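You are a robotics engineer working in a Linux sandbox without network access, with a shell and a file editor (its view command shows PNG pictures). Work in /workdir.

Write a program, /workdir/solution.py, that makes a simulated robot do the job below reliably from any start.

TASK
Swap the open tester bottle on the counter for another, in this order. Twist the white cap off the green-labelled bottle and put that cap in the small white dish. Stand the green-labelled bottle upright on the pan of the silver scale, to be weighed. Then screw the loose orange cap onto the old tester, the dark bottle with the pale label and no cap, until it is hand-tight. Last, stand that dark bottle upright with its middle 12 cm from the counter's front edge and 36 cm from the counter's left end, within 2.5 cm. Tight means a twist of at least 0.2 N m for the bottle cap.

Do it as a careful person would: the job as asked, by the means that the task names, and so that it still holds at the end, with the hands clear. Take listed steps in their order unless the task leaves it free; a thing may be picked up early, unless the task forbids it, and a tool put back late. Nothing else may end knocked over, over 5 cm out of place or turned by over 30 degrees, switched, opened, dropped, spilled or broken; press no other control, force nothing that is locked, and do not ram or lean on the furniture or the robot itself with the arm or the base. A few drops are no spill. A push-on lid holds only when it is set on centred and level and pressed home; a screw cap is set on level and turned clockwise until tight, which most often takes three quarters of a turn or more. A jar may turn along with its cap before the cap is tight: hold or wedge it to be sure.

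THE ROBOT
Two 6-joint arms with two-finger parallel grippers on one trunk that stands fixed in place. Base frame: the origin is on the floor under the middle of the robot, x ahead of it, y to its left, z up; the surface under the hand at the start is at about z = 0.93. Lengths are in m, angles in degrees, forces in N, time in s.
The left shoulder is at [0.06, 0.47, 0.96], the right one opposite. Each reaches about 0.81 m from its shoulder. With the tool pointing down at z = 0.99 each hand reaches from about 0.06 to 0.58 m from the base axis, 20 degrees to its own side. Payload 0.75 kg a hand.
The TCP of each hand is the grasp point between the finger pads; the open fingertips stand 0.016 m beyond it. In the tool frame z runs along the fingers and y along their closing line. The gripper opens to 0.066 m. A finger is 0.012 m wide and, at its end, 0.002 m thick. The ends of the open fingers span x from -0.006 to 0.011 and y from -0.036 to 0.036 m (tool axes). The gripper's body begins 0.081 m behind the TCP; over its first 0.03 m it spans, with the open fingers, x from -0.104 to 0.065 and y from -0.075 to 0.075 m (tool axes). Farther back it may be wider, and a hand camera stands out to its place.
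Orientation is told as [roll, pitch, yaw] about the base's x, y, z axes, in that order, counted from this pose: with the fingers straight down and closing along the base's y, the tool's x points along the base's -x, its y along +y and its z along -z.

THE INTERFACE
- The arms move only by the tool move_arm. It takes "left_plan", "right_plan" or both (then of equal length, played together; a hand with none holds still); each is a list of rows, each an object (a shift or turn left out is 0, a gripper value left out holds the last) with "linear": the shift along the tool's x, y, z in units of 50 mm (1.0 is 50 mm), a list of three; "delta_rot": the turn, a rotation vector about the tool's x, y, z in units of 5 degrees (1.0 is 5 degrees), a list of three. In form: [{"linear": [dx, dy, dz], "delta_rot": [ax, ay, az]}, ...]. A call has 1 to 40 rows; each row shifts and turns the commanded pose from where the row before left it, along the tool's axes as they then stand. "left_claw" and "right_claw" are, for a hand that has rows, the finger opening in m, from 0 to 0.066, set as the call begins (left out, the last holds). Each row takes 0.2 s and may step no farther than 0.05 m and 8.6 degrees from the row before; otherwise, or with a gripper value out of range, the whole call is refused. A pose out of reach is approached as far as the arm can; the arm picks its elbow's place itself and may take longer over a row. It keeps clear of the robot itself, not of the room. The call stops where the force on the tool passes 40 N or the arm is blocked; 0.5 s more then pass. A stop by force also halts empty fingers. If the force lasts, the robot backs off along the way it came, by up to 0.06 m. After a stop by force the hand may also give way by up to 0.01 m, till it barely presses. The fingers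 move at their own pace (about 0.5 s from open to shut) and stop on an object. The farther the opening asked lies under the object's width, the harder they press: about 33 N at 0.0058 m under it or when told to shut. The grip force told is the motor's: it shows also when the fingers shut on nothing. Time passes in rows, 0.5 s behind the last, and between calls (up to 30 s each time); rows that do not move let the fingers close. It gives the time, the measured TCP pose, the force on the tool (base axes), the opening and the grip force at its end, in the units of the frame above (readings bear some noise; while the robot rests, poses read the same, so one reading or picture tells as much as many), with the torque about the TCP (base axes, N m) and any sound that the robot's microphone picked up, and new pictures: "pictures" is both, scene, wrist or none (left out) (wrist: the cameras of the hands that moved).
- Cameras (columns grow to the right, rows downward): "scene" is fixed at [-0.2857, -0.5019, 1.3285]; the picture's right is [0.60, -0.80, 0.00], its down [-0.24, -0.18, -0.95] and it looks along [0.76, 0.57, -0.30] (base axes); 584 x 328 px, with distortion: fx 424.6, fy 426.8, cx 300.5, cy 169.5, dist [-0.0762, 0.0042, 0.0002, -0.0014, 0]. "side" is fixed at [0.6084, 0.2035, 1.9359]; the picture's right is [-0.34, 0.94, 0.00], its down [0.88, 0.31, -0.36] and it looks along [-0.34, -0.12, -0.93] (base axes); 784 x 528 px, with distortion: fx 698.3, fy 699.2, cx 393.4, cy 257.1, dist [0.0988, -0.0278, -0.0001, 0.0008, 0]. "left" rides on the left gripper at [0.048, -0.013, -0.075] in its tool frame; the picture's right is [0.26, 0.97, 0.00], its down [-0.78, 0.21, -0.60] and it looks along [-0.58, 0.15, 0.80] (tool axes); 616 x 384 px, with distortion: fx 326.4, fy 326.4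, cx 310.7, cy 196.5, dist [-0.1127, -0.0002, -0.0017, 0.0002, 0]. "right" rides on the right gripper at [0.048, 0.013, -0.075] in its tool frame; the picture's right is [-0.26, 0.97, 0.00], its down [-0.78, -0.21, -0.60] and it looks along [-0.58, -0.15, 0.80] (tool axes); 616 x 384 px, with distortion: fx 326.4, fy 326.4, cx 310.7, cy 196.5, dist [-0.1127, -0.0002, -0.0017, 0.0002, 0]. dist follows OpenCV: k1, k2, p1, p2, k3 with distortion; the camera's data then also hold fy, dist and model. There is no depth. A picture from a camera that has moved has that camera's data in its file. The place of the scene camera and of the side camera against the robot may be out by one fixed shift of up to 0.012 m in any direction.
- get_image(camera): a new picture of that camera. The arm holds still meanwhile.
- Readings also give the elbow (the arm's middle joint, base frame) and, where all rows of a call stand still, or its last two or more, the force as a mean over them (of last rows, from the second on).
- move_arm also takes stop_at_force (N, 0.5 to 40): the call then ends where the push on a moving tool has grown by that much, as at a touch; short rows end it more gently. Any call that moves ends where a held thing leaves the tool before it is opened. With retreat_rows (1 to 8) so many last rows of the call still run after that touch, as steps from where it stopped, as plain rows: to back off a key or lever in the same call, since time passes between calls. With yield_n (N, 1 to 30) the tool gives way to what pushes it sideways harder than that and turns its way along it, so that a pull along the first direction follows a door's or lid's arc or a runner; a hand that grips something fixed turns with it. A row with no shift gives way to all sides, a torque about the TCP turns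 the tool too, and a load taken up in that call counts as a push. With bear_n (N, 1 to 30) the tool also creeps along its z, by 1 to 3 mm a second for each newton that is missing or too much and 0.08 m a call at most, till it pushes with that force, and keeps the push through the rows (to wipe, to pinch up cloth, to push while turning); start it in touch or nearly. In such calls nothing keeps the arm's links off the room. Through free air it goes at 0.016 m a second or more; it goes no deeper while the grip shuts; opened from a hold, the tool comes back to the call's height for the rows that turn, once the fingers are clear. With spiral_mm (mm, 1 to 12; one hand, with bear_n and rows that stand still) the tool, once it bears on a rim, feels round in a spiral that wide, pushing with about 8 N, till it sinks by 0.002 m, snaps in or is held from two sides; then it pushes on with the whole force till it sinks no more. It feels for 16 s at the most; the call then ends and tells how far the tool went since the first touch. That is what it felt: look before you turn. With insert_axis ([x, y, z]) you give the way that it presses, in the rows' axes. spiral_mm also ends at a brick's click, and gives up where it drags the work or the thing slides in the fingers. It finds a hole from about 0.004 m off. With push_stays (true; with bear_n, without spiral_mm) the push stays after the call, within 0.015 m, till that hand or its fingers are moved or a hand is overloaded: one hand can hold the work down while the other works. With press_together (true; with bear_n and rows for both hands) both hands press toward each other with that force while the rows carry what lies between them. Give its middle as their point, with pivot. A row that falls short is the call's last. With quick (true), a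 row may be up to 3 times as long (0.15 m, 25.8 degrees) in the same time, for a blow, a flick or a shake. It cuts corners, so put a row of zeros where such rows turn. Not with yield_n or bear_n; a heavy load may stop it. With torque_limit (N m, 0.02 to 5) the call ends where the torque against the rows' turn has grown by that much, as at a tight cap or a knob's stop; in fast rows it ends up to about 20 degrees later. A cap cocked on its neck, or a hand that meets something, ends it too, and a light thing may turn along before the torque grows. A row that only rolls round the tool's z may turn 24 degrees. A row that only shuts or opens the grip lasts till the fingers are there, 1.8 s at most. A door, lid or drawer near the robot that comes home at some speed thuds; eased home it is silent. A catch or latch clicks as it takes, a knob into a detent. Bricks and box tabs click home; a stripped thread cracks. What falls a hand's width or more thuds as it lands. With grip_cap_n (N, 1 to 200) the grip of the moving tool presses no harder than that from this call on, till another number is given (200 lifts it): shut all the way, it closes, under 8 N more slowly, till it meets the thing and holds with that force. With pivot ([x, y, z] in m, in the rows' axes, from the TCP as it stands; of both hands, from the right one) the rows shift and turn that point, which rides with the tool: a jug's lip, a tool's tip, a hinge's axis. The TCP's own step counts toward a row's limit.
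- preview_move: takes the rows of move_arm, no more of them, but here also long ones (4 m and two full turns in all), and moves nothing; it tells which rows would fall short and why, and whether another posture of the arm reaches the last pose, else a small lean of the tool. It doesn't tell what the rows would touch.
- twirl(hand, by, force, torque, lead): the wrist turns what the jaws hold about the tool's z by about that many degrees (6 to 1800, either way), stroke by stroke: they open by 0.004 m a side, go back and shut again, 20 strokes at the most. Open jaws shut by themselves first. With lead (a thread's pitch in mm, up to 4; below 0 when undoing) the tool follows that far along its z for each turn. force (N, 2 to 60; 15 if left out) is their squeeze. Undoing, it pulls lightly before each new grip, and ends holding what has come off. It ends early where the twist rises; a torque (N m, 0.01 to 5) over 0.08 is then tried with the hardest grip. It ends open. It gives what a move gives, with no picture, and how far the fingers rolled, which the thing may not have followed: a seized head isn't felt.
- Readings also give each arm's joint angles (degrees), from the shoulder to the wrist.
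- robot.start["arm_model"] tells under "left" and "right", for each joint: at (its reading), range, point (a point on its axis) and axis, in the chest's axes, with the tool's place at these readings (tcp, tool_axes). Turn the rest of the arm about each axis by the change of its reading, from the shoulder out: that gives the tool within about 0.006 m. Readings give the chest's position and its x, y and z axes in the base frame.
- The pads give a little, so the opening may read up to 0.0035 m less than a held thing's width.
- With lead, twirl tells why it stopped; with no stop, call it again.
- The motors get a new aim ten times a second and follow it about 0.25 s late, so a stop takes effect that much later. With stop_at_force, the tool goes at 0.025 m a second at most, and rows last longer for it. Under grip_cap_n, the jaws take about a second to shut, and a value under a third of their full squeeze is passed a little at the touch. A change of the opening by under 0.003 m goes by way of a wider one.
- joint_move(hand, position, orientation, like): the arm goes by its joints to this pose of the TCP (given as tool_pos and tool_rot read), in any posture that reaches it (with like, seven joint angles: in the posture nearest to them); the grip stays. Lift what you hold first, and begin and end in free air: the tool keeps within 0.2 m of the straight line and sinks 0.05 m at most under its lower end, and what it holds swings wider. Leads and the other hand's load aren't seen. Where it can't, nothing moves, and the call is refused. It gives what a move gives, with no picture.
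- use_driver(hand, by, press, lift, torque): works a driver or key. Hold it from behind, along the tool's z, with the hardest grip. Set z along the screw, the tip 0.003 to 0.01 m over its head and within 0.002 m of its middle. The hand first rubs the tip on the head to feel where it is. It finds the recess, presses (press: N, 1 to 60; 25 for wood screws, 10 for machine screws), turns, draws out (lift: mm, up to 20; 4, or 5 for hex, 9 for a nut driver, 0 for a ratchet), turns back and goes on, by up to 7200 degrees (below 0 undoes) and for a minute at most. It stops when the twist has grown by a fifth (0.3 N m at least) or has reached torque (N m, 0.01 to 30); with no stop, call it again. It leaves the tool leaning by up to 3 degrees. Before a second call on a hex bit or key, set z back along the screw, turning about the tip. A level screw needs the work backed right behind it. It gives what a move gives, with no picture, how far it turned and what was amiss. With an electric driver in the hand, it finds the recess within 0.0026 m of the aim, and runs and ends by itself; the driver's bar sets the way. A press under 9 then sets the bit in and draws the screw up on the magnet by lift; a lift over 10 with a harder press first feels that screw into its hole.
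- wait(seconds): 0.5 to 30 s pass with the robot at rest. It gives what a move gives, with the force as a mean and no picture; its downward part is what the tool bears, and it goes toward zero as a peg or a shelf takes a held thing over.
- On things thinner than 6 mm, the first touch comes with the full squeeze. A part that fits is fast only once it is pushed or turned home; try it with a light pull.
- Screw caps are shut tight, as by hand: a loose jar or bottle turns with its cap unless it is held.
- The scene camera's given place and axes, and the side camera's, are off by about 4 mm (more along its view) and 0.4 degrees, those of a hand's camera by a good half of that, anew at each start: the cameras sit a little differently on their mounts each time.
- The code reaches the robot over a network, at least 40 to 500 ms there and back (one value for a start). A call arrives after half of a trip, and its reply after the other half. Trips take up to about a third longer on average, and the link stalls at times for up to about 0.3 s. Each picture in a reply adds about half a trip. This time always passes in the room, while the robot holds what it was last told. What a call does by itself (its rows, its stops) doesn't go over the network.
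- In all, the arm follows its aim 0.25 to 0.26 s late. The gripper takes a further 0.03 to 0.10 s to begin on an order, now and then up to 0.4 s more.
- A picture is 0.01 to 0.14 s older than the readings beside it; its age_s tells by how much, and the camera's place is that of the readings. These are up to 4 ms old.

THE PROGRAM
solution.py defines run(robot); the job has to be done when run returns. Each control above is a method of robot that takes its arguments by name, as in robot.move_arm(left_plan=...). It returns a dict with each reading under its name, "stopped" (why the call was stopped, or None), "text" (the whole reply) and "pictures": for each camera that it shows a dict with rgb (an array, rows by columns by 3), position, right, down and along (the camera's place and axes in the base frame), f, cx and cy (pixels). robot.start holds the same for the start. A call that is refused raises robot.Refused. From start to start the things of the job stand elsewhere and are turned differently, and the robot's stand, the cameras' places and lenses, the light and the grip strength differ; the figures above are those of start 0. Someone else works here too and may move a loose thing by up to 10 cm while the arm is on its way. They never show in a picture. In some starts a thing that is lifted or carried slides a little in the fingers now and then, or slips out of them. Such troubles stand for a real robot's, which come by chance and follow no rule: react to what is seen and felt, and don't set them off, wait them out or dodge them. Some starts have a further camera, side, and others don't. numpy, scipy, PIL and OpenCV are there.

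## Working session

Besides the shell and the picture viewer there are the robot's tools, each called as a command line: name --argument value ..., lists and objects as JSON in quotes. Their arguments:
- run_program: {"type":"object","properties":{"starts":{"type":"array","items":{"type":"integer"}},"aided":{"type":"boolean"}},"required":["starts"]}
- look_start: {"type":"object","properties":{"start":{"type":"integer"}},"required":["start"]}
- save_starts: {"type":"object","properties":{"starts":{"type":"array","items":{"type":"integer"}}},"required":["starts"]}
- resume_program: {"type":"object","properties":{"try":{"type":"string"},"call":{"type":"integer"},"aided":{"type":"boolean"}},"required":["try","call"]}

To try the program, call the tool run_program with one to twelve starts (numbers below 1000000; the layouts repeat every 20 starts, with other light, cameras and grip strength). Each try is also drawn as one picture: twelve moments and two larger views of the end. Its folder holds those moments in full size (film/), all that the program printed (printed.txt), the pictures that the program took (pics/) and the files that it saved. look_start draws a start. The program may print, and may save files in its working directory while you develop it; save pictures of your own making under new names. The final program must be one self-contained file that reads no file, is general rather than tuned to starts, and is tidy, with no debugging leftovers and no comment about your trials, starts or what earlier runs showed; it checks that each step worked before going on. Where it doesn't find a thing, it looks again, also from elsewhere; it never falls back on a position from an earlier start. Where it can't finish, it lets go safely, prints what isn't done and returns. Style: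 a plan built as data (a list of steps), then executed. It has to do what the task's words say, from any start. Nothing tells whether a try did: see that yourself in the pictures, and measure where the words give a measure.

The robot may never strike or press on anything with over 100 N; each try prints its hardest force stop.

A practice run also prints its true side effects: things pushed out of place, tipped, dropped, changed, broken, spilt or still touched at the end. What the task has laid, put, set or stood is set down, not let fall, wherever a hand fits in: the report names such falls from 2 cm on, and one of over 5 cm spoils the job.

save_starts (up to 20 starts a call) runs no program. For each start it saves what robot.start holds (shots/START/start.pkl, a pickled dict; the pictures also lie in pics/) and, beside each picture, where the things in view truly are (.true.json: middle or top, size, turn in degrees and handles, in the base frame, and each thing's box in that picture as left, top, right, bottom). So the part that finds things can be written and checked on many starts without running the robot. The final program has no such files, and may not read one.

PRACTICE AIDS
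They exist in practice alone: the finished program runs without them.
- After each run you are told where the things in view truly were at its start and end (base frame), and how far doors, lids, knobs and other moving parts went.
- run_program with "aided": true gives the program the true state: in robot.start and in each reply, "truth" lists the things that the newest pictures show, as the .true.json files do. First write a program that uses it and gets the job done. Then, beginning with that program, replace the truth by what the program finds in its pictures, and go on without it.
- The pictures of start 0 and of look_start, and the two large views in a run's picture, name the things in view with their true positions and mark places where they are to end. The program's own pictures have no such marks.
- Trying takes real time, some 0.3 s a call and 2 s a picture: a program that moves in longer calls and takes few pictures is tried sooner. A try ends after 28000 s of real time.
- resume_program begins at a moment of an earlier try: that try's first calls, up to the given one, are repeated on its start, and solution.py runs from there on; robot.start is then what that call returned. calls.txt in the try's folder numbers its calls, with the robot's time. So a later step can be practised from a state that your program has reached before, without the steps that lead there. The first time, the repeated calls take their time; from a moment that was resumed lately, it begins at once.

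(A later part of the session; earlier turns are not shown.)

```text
18 r play [ 0.09  0.08 -0.07  0.14 -0.07 -0.05] mm [-0.1  0.9  0.2] f5 spi6 lut5 bot5 sam5
19 r play [-0.05  0.02  0.06 -0.18  0.04 -0.41] mm [ 0.  -0.3 -0.8] f6 lut6 sam5
20 r play [-0.01  0.04  0.02 -0.43 -0.06 -0.02] mm [ 0.7 -1.3 -0.3] f8 lut6 bot3 sam4
23 l play [-0.01  0.01 -0.01 -0.14 -0.12  0.04] mm [ 0.7  0.1 -0. ] f6 sca8 lut7 sam4
24 l play [-0.03 -0.06 -0.02 -0.16  0.14 -0.11] mm [0.2 1.  0.5] f8 spi6 sca6 lut6 bot4 sam5
25 l play [-0.03 -0.05 -0.02  0.01  0.12 -0.06] mm [-0.2  0.5  0.4] f9 spi6 sam6 sca7 lut6 bot3 sam4
26 l play [-0.01  0.   -0.01 -0.09 -0.07 -0.07] mm [0.5 0.1 0.1] f7 sca8
27 l play [-0.   -0.13  0.   -0.    0.37  0.05] mm [-0.9  1.2  0.7] f5 spi6 sca6 lut6 bot5 sam5
28 l play [ 0.   -0.1  -0.03  0.07  0.18  0.12] mm [-0.5  0.4  0.8] f7 spi5 sam6 lut5 sam4
29 l play [ 0.1  -0.01  0.03 -0.08 -0.02 -0.14] mm [-0.8 -0.5 -0. ] f8 spi1 lut7 sam4
30 l play [-0.04  0.01  0.06 -0.03  0.   -0.18] mm [ 0.2  0.4 -0.5] f7 lut7 sam4
31 l play [ 0.04  0.    0.02  0.12 -0.08  0.4 ] mm [-0.2 -0.2  0.1] f6 cou8 lut6 sam4
32 l play [-0.07  0.03  0.01  0.04 -0.03 -0.1 ] mm [ 0.6  0.4 -0.2] f7 lut6 sam4
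33 l play [-0.05  0.01  0.04 -0.02 -0.02 -0.19] mm [ 0.3  0.4 -0.4] f7 lut7 sam4
34 l play [ 0.07  0.06 -0.08 -0.07 -0.15 -0.01] mm [-0.5 -0.8  0.5] f6 spi5
35 l play [ 0.02  0.1   0.01  0.21 -0.09 -0.03] mm [-0.5 -0.7 -0.9] f8 spi5 sam6 cou8 lut5 bot5
36 l play [-0.01  0.14  0.02  0.16 -0.22  0.31] mm [ 0.6 -1.1 -1.1] f5 sca6 cou6 lut7 sam4
003_start0 19.62749743461609
left off [-0.13 -0.55  0.66  0.64 -0.93 -2.37 -0.03  0.06  0.01 -0.06] mount [-0.14  0.1  -0.15] [ 3.18 -1.02 -0.6 ]
right off [-0.12 -1.21  0.57  0.78 -0.87  1.49  0.09  0.02 -0.02  0.62] mount [ 0.23  0.05 -0.15] [ 1.01  0.31 -2.11]
0 r play [ 0.01 -0.02  0.   -0.07  0.08 -0.12] mm [-0.1 -0.3  0.1] f9 sam8 sca5 lut7 bot6 sam5 sam6
0 l play [0. 0. 0. 0. 0. 0.] mm [0. 0. 0.] f6
4 r play [-0.01 -0.   -0.02  0.09  0.05  0.13] mm [-0.3  0.1  0.1] f8 spi6 sam6 sca8 lut7
5 r play [-0.   -0.02 -0.05  0.1   0.02  0.1 ] mm [-0.2  0.2  0.4] f8 spi6 sam6 lut7 sam4
6 r play [ 0.   -0.01 -0.   -0.08 -0.04 -0.1 ] mm [ 0.3 -0.1  0.1] f8 sam8 sca7 lut7 bot7 sam5 sam7
7 r play [ 0.02 -0.04  0.03  0.07 -0.02  0.11] mm [-0.3  0.2  0.1] f8 spi6 sca8 cou9 lut7 bot7 sam5
8 r play [ 0.   -0.03 -0.04  0.08  0.08  0.02] mm [-0.4  0.   0.3] f8 spi6 lut8 sam4
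9 r play [ 0.   -0.01 -0.07  0.06 -0.02  0.11] mm [-0.   0.3  0.6] f6 spi5 sca9 lut7 bot7 sam7
10 r play [-0.01  0.02  0.   -0.13 -0.04 -0.02] mm [ 0.4 -0.3 -0.1] f9 lut7 bot7 sam5
11 r play [-0.02  0.05  0.03 -0.09 -0.06  0.21] mm [ 0.4 -0.3 -0.5] f9 sam5 lut5 sam5
12 r play [-0.1  -0.08  0.04  0.03  0.12  0.08] mm [-0.3 -0.9  0.4] f8 spi6 sca9 cou9 lut6 bot6 sam5
13 r play [ 0.01  0.02  0.   -0.16 -0.03 -0.05] mm [ 0.4 -0.4 -0.1] f9 lut7 bot7 sam5
14 r play [ 0.03  0.02  0.02  0.2  -0.17  0.26] mm [-0.3  1.  -0.2] f8 spi6 sca8 cou8 lut7
15 r play [ 0.04  0.08  0.07  0.12  0.09 -0.11] mm [-0.9  0.1 -1. ] f9 spi5
16 r play [ 0.02  0.03  0.03  0.2  -0.16  0.16] mm [-0.3  1.  -0.4] f8 spi6 sca8 cou8 lut7
17 r play [-0.   -0.03 -0.   -0.02 -0.04 -0.04] mm [ 0.1 -0.   0.3] f7 spi5 sca6 lut7 bot7 sam6 sam6
18 r play [ 0.02  0.01 -0.11 -0.02  0.07 -0.1 ] mm [0.1 0.2 0.6] f5 spi6 lut6 bot8 sam6 sam7
19 r play [ 0.02  0.04  0.02 -0.23 -0.02 -0.33] mm [-0.2  0.3 -0.4] f7 lut6 sam6
20 r play [-0.03 -0.07  0.06 -0.15  0.08 -0.29] mm [-0.2 -0.4 -0.2] f6 lut6 sam4
23 l play [ 0.01 -0.   -0.   -0.09  0.02 -0.05] mm [0.1 0.2 0. ] f7 spi5 sca7 lut6 bot5 sam4
24 l play [ 0.01 -0.11 -0.04  0.04  0.2  -0.05] mm [-0.8  0.7  1. ] f8 spi6 sca5 lut6 bot5 sam4 sam6
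25 l play [ 0.   -0.07 -0.03  0.1   0.07 -0.1 ] mm [-0.5  0.1  0.7] f8 spi6 sam7 sca7 lut5 bot5 sam5
26 l play [-0.03  0.12  0.07 -0.06 -0.14 -0.04] mm [ 0.9 -0.3 -1.2] f7 spi6 sca8 cou8 lut7 sam4
27 l play [-0.01 -0.02 -0.   -0.02  0.08  0.13] mm [-0.   0.4  0.1] f6 spi5 lut6 bot5 sam5
28 l play [ 0.01  0.01 -0.07 -0.01 -0.04  0.12] mm [ 0.1 -0.3  0.5] f6 spi5 sam4 cou8 lut5 sam5
29 l play [-0.04 -0.05  0.03 -0.03  0.06 -0.06] mm [0.2 0.5 0.1] f6 lut6
30 l play [-0.01 -0.01  0.07 -0.03  0.1  -0.11] mm [-0.2  0.3 -0.8] f5 lut7
31 l play [ 0.02 -0.01  0.04 -0.05  0.05 -0.05] mm [-0.4 -0.  -0.5] f5 lut6
32 l play [-0.03  0.02  0.01  0.08  0.01  0.06] mm [ 0.3  0.2 -0.2] f7 lut6
33 l play [-0.01 -0.02  0.04 -0.04  0.05 -0.12] mm [-0.1  0.2 -0.4] f6 lut6
34 l play [ 0.07 -0.03 -0.05 -0.1  -0.1  -0.05] mm [-0.7 -0.6  1.1] f5 sam4 sam5
35 l play [ 0.01  0.11 -0.05  0.08 -0.28  0.1 ] mm [ 0.1 -1.  -0.1] f6 spi6 sam3 cou8 lut4 bot5 sam2 sam5
36 l play [-0.01  0.05 -0.    0.14 -0.11  0.17] mm [ 0.1 -0.6 -0.3] f7 spi5 sca7 cou8 lut6 bot5 sam3 sam4
('bottle c', np.int64(0)) 363 z,r [ 0.  20.5] dr,dz mm [-0.76  0.51] rms 0.57 str 0.59
('bottle c', np.int64(1)) 524 z,r [13.  20.5] dr,dz mm [-0.23 -0.68] rms 0.53 str 0.82
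('bottle c', np.int64(2)) 152 z,r [ 3.  20.5] dr,dz mm [-0.52  0.  ] rms 0.74 str 0.97
('counter', np.int64(0)) 456 z,r [  0.   266.44] dr,dz mm [-0.   -0.05] rms 0.45 str 0.99
('lutein b', np.int64(0)) 357 z,r [ 4.  25.5] dr,dz mm [-0.26 -0.14] rms 0.59 str 0.73
('lutein b', np.int64(1)) 555 z,r [65.  25.5] dr,dz mm [-0.19  1.52] rms 0.53 str 0.99
('lutein b', np.int64(2)) 604 z,r [84. 19.] dr,dz mm [ 0.73 -0.06] rms 0.57 str 0.98
('lutein b', np.int64(3)) 461 z,r [86. 19.] dr,dz mm [-1.22  0.95] rms 0.44 str 0.99
('lutein b', np.int64(4)) 636 z,r [97. 17.] dr,dz mm [ 0.19 -0.27] rms 0.51 str 0.96
('lutein b', np.int64(5)) 408 z,r [97. 17.] dr,dz mm [0.19 0.24] rms 0.47 str 0.96
('lutein b', np.int64(6)) 159 z,r [67.  25.5] dr,dz mm [-0.44  0.  ] rms 0.59 str 0.94
('lutein b', np.int64(7)) 843 z,r [ 8.  25.5] dr,dz mm [-0.08 -0.  ] rms 0.81 str 0.89
('sample b', np.int64(0)) 540 z,r [ 3.  23.5] dr,dz mm [-1.   -0.05] rms 0.79 str 0.6
('sample b', np.int64(1)) 460 z,r [50.  23.5] dr,dz mm [-0.12 -0.93] rms 0.66 str 0.88
('sample b', np.int64(2)) 645 z,r [24.22 23.5 ] dr,dz mm [-0.28  0.01] rms 0.81 str 0.76
('sample d', np.int64(0)) 292 z,r [34. 49.] dr,dz mm [0.48 0.14] rms 0.75 str 0.94
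('scale', np.int64(0)) 288 z,r [20.   94.63] dr,dz mm [ 0.09 -0.65] rms 0.98 str 0.82
('scale', np.int64(1)) 88 z,r [18.   78.27] dr,dz mm [-0.08 -0.17] rms 0.58 str 0.97
('scale', np.int64(2)) 79 z,r [ 18.   101.38] dr,dz mm [-0.01 -0.21] rms 0.68 str 0.97
('scale', np.int64(3)) 77 z,r [ 18.   100.67] dr,dz mm [0.41 0.31] rms 0.61 str 0.97
('scale', np.int64(4)) 93 z,r [ 18.   100.67] dr,dz mm [-0.48 -0.13] rms 0.62 str 0.97
('scale', np.int64(5)) 232 z,r [ 18.   128.05] dr,dz mm [ 0.12 -0.51] rms 0.62 str 0.97
('scale', np.int64(6)) 163 z,r [ 18.   128.05] dr,dz mm [0.05 0.12] rms 1.04 str 0.98
('scale', np.int64(7)) 152 z,r [18.   96.97] dr,dz mm [ 0.3 -0.6] rms 0.8 str 0.97
('scale', np.int64(8)) 227 z,r [ 18.   121.08] dr,dz mm [-0.56 -0.  ] rms 0.87 str 0.94
('spirulin', np.int64(0)) 382 z,r [ 3. 26.] dr,dz mm [-0.29  0.33] rms 0.49 str 0.76
('spirulin', np.int64(1)) 49 z,r [54. 26.] dr,dz mm [-1.2  -0.06] rms 0.76 str 0.52
('spirulin', np.int64(2)) 693 z,r [92. 20.] dr,dz mm [ 0.37 -0.35] rms 0.66 str 1.0
('spirulin', np.int64(3)) 603 z,r [ 6. 26.] dr,dz mm [-0.07  0.  ] rms 0.62 str 0.62
```

View /workdir/v/a.png

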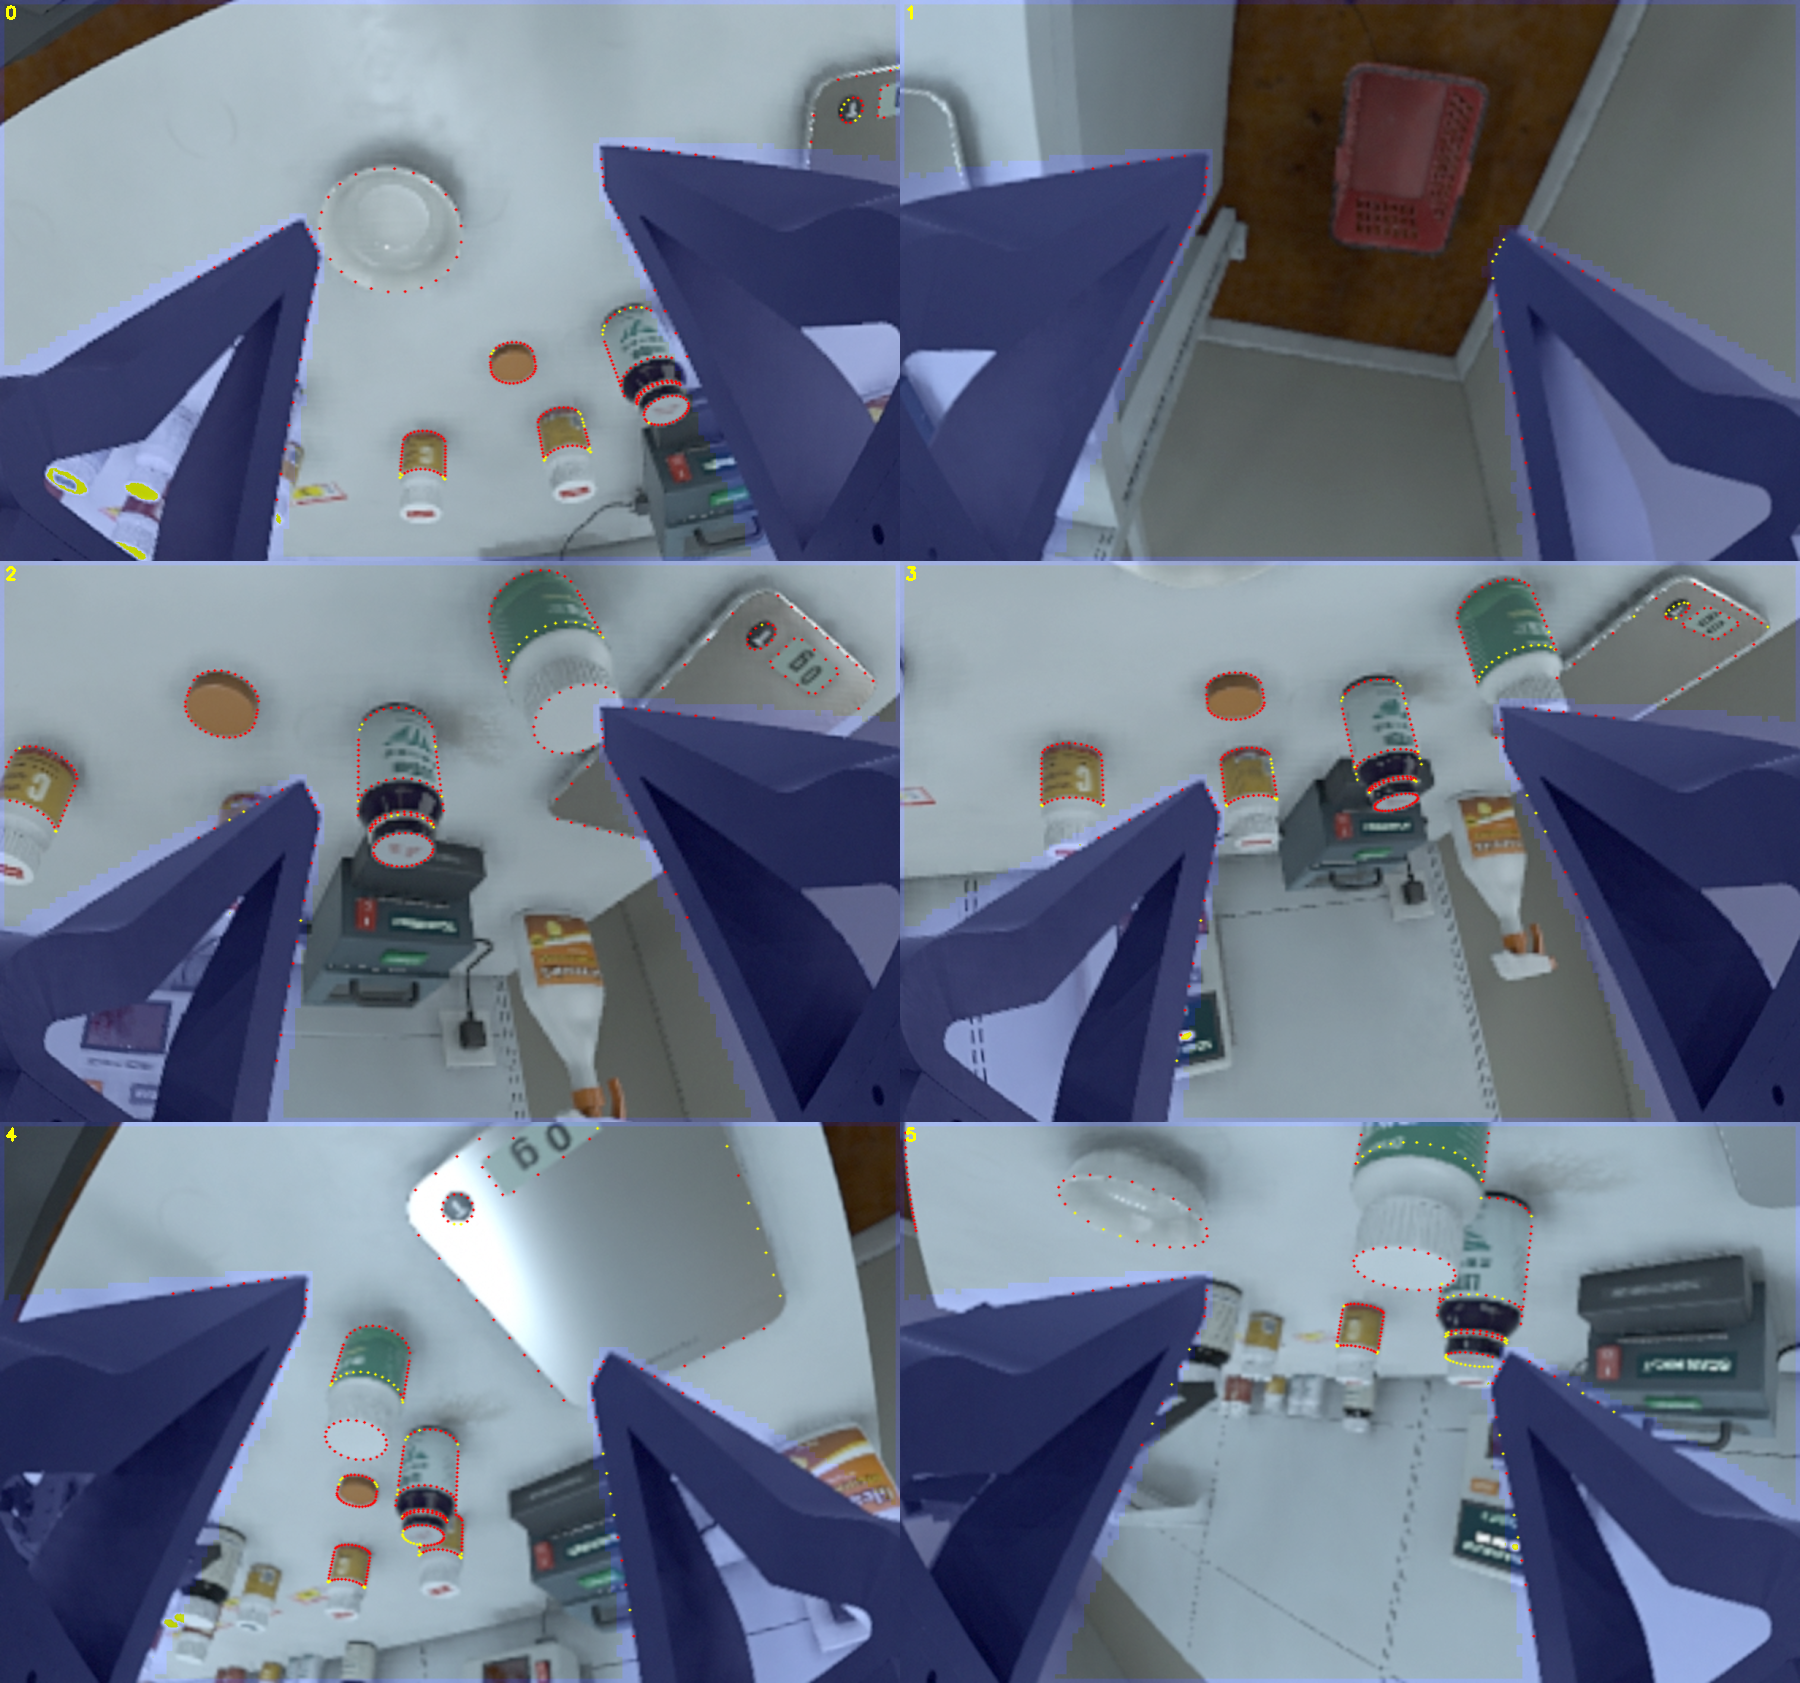

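```bash
cd /workdir; ls; wc -l src/* dev/*; cat src/a_head.py src/b_shapes.py
```

```text
dev
pics
runs
shots
solution.py
src
start0
v
   61 src/a_head.py
  162 src/b_shapes.py
  264 src/c_est.py
   97 src/d_arm.py
  584 dev/_m.py
   69 dev/ba.py
    6 dev/core.py
   90 dev/eng.py
   62 dev/fing.py
   24 dev/kin.py
   36 dev/lib.py
   44 dev/t1.py
   30 dev/t2.py
   64 dev/xbase.py
 1593 total
"""Swap the tester bottle: uncap and weigh the green bottle, cap the dark one and stand it in its place.

One hand holds a bottle from the side while the other turns its cap from above. The arms' readings are
off by some degrees, so the outlines of the things, of the counter and of the fingers are fitted to
every picture, and one least-squares estimate gives both their places and the arms' true poses.
Lengths are in m and angles in radians, unless a name or a call says degrees.
"""
from dataclasses import dataclass, field

import cv2
import numpy as np
from scipy.spatial.transform import Rotation

COUNTER_Z = 0.93
GOAL_FROM_FRONT, GOAL_FROM_LEFT = 0.12, 0.36
DEG = np.pi / 180
EX, EY, EZ = np.eye(3)
TOOL_DOWN = np.diag([-1.0, 1.0, -1.0])


class Trouble(Exception):
    """A step did not work out."""


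def turn(vector):
    return cv2.Rodrigues(np.asarray(vector, float))[0]


def turn_of(matrix):
    return Rotation.from_matrix(matrix).as_rotvec()


def norm(vector):
    return np.linalg.norm(vector, axis=-1)


def unit(vector):
    return vector / np.maximum(norm(vector), 1e-12)[..., None]


def squared_up(matrix):
    u, _, v = np.linalg.svd(matrix)
    return u @ v


def bearing(vector):
    return np.arctan2(vector[1], vector[0])


def level(angle):
    """The level unit vector(s) at that bearing."""
    return np.stack([np.cos(angle), np.sin(angle), np.zeros_like(angle)], -1)


def wrapped(angle):
    return (angle + np.pi) % (2 * np.pi) - np.pi


def apart(a, b):
    """The level distance between two points."""
    return norm((np.asarray(a) - b)[..., :2])


# ---------------------------------------------------------------- what the things look like

LIGHT, GREEN, WARM = range(3)  # picture channels: brightness, green less red, red less blue
EDGE = np.dtype([("at", float, 3), ("along", float, 3), ("out", float, 3), ("channel", int),
                 ("step", float), ("signed", bool), ("tag", int)])


def edge_points(at, along, out, channel, step, signed=True):
    """Outline points. Going the way of `out`, the channel changes by about `step`."""
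    points = np.zeros(len(at), EDGE)
    points["at"], points["along"], points["out"] = at, along, out
    points["channel"], points["step"], points["signed"] = channel, step, signed
    return points


def straight(a, b, out, channel, step, count, signed=True):
    a, b = np.array(a, float), np.array(b, float)
    return edge_points(np.linspace(a, b, count), unit(b - a), out, channel, step, signed)


def arc(middle, radius, angles, out, channel, step, signed=True):
    radial = level(angles)
    return edge_points(middle + radius * radial, level(angles + np.pi / 2), radial if out is None else out,
                       channel, step, signed)


@dataclass
class Shape:
    """A body of revolution about its z axis, with its foot at the origin.

    profile: (z, radius) of the body.
    rings: (kind, z, radius, channel, step). A "band" runs round the wall and is seen on the near side,
        a "rim" is seen whole from above, and of a "back" only the far side shows.
    walls: (z from, z to, radius, channel, step) of silhouettes.
    marks: outline points that do not depend on the view.
    noise: how well the outline is known, in pixels.
    """
    profile: list = field(default_factory=list)
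    rings: list = field(default_factory=list)
    walls: list = field(default_factory=list)
    marks: list = field(default_factory=list)
    noise: float = 1.2

    @property
    def height(self):
        return self.profile[-1][0]

    @property
    def radius(self):
        return max(r for _, r in self.profile)

    def topped(self, other, z):
        """This shape with another one on it at that height."""
        return Shape([p for p in self.profile if p[0] < z] + [(z + a, r) for a, r in other.profile],
                     self.rings + [(k, z + a, *rest) for k, a, *rest in other.rings],
                     self.walls + [(z + a, z + b, *rest) for a, b, *rest in other.walls])

    def holds(self, points, margin=0.0006):
        if not self.profile:
            return np.zeros(points.shape[:-1], bool)
        zs, radii = np.transpose(self.profile)
        z = points[..., 2]
        return (z > margin) & (z < zs[-1] - margin) & (norm(points[..., :2]) < np.interp(z, zs, radii) - margin)

    def outline(self, eye):
        """The outline seen from `eye`, both in the shape's own axes."""
        facing, distance = bearing(eye), norm(eye[:2])
        parts = list(self.marks)
        for kind, z, radius, channel, step in self.rings:
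            half = np.arccos(min(radius / distance, 1))
            if kind == "band" and half > 0.3:
                parts.append(arc(z * EZ, radius, facing + np.linspace(-0.85, 0.85, 14) * half, EZ, channel, step))
            elif kind != "band" and eye[2] - z > 0.15 * distance:
                span = 0.96 * np.pi if kind == "rim" else 0.93 * (np.pi - half)
                angles = facing + np.pi + np.linspace(-span, span, 24 if kind == "rim" else 18)
                parts.append(arc(z * EZ, radius, angles, None, channel, step))
            else:
                parts.append(np.zeros(0, EDGE))
        for low, high, radius, channel, step in self.walls:
            if distance > 1.15 * radius:
                sides = level(facing + np.array([-1, 1]) * np.arccos(radius / distance))
                count = 2 + int((high - low) / 0.005)
                parts.append(np.concatenate([straight(radius * s + low * EZ, radius * s + high * EZ, s, channel, step, count)
                                             for s in sides]))
        for i, part in enumerate(parts):
            part["tag"] = i
        return np.concatenate(parts or [np.zeros(0, EDGE)])


def rectangle(middle, half_x, half_y, channel, step, count, signed=True, part=0.8):
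    sides = [(EX * half_x, EY * half_y), (-EX * half_x, EY * half_y), (EY * half_y, EX * half_x), (-EY * half_y, EX * half_x)]
    return [straight(middle + out - part * along, middle + out + part * along, unit(out), channel, step, count, signed)
            for out, along in sides]


WHITE_CAP = Shape([(0, 0.0205), (0.018, 0.0205)], [("rim", 0.018, 0.020, LIGHT, -0.08)])
GREEN_BODY = Shape([(0, 0.024), (0.003, 0.026), (0.060, 0.026), (0.068, 0.017), (0.088, 0.017)],
                   [("band", 0.003, 0.026, GREEN, 0.13), ("band", 0.054, 0.026, GREEN, -0.15)],
                   [(0.006, 0.051, 0.026, GREEN, -0.12)])
WHITE_CAP_Z = 0.074
GREEN_CAPPED = GREEN_BODY.topped(WHITE_CAP, WHITE_CAP_Z)

ORANGE_CAP = Shape([(0, 0.0205), (0.013, 0.0205)],
                   [("band", 0, 0.0205, WARM, 0.3), ("back", 0.013, 0.0205, WARM, -0.45)],
                   [(0.003, 0.010, 0.0205, WARM, -0.3)])
DARK_BODY = Shape([(0, 0.024), (0.003, 0.0255), (0.072, 0.0255), (0.083, 0.017), (0.097, 0.017)],
                  [("band", 0.004, 0.0255, LIGHT, 0.3), ("band", 0.065, 0.0255, LIGHT, -0.45)],
                  [(0.067, 0.072, 0.0255, LIGHT, 0.4), (0.008, 0.061, 0.0255, GREEN, -0.035)])
DARK_OPEN = Shape(DARK_BODY.profile,
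                  DARK_BODY.rings + [("band", 0.084, 0.019, LIGHT, 0.35), ("band", 0.086, 0.019, LIGHT, -0.35),
                                     ("band", 0.097, 0.017, LIGHT, 0.45), ("back", 0.097, 0.017, LIGHT, -0.2)],
                  DARK_BODY.walls)
ORANGE_CAP_Z = 0.086
DARK_CAPPED = DARK_BODY.topped(ORANGE_CAP, ORANGE_CAP_Z)

DISH = Shape([(0, 0.028), (0.012, 0.040), (0.034, 0.049)], [("rim", 0.034, 0.049, WARM, -0.04)], noise=3)
DISH_FLOOR = 0.010

SCALE_TOP, SCALE_HALF, PAN_MIDDLE = 0.018, np.array([0.110, 0.085]), np.array([0.018, 0, 0.018])
TARE_AT = np.array([-0.086, -0.055, 0.020])
TARE_RING = np.linspace(0, 2 * np.pi, 14, endpoint=False)
TARE_KEY = Shape(marks=[arc(TARE_AT * EZ, 0.009, TARE_RING, None, LIGHT, 0.3)])
SCALE = Shape(marks=[arc(TARE_AT, 0.009, TARE_RING, None, LIGHT, 0.3),
                     *rectangle(np.array([-0.0865, 0, SCALE_TOP]), 0.012, 0.030, GREEN, -0.06, 4),
                     *rectangle(SCALE_TOP * EZ, *(SCALE_HALF - 0.001), LIGHT, 0.12, 10, signed=False)], noise=2.5)

# The counter's origin is its front left corner; its top lies ahead and to the right of that.
FRONT_EDGE = straight((0, -0.01, 0), (0, -0.9, 0), -EX, LIGHT, -0.4, 60)
LEFT_EDGE = straight((0.01, 0, 0), (0.5, 0, 0), EY, LIGHT, -0.4, 40)


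class Counter(Shape):
    def outline(self, eye):
        """An edge counts only where its face, which would pass for it, is turned away."""
        return np.concatenate([FRONT_EDGE[:0]] + [FRONT_EDGE] * int(eye[0] > -0.02) + [LEFT_EDGE] * int(eye[1] < 0.02))


class Fingers(Shape):
    """Both fingers at an opening, in the tool's axes."""
    Z = [-0.085, -0.066, -0.058, -0.045, 0.0155]
    BACK = [-0.025, -0.025, -0.028, -0.023, -0.001]
    FRONT = [0.022, 0.026, 0.033, 0.023, 0.0085]
    INNER = [0.006, 0.006, 0.005, 0.004, 0.0]
    OUTER = [0.030, 0.028, 0.027, 0.027, 0.002]

    def __init__(self, opening):
        super().__init__()
        self.half = opening / 2
        for side in (-1, 1):
            def at(x, y, z):
                return x, side * (y + self.half), z
            self.marks += [straight(at(-0.00235, 0.00014, 0.012), at(-0.01954, 0.00488, -0.035), -EX, LIGHT, 0.5, 12),
                           straight(at(0.00918, 0.00358, 0.012), at(0.01402, 0.01370, -0.012), side * EY, LIGHT, 0.5, 8),
                           straight(at(0.0, -0.00015, 0.01544), at(0.006, -0.00015, 0.01544), EZ, LIGHT, 0.5, 4)]

    def holds(self, points, margin=0.0006):
        x, y, z = points[..., 0], abs(points[..., 1]) - self.half, points[..., 2]
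        back, front, inner, outer = (np.interp(z, self.Z, v) for v in (self.BACK, self.FRONT, self.INNER, self.OUTER))
        return ((z > self.Z[0]) & (z < self.Z[-1] - margin) & (x > back + margin) & (x < front - margin)
                & (y > inner + margin) & (y < outer - margin))
```

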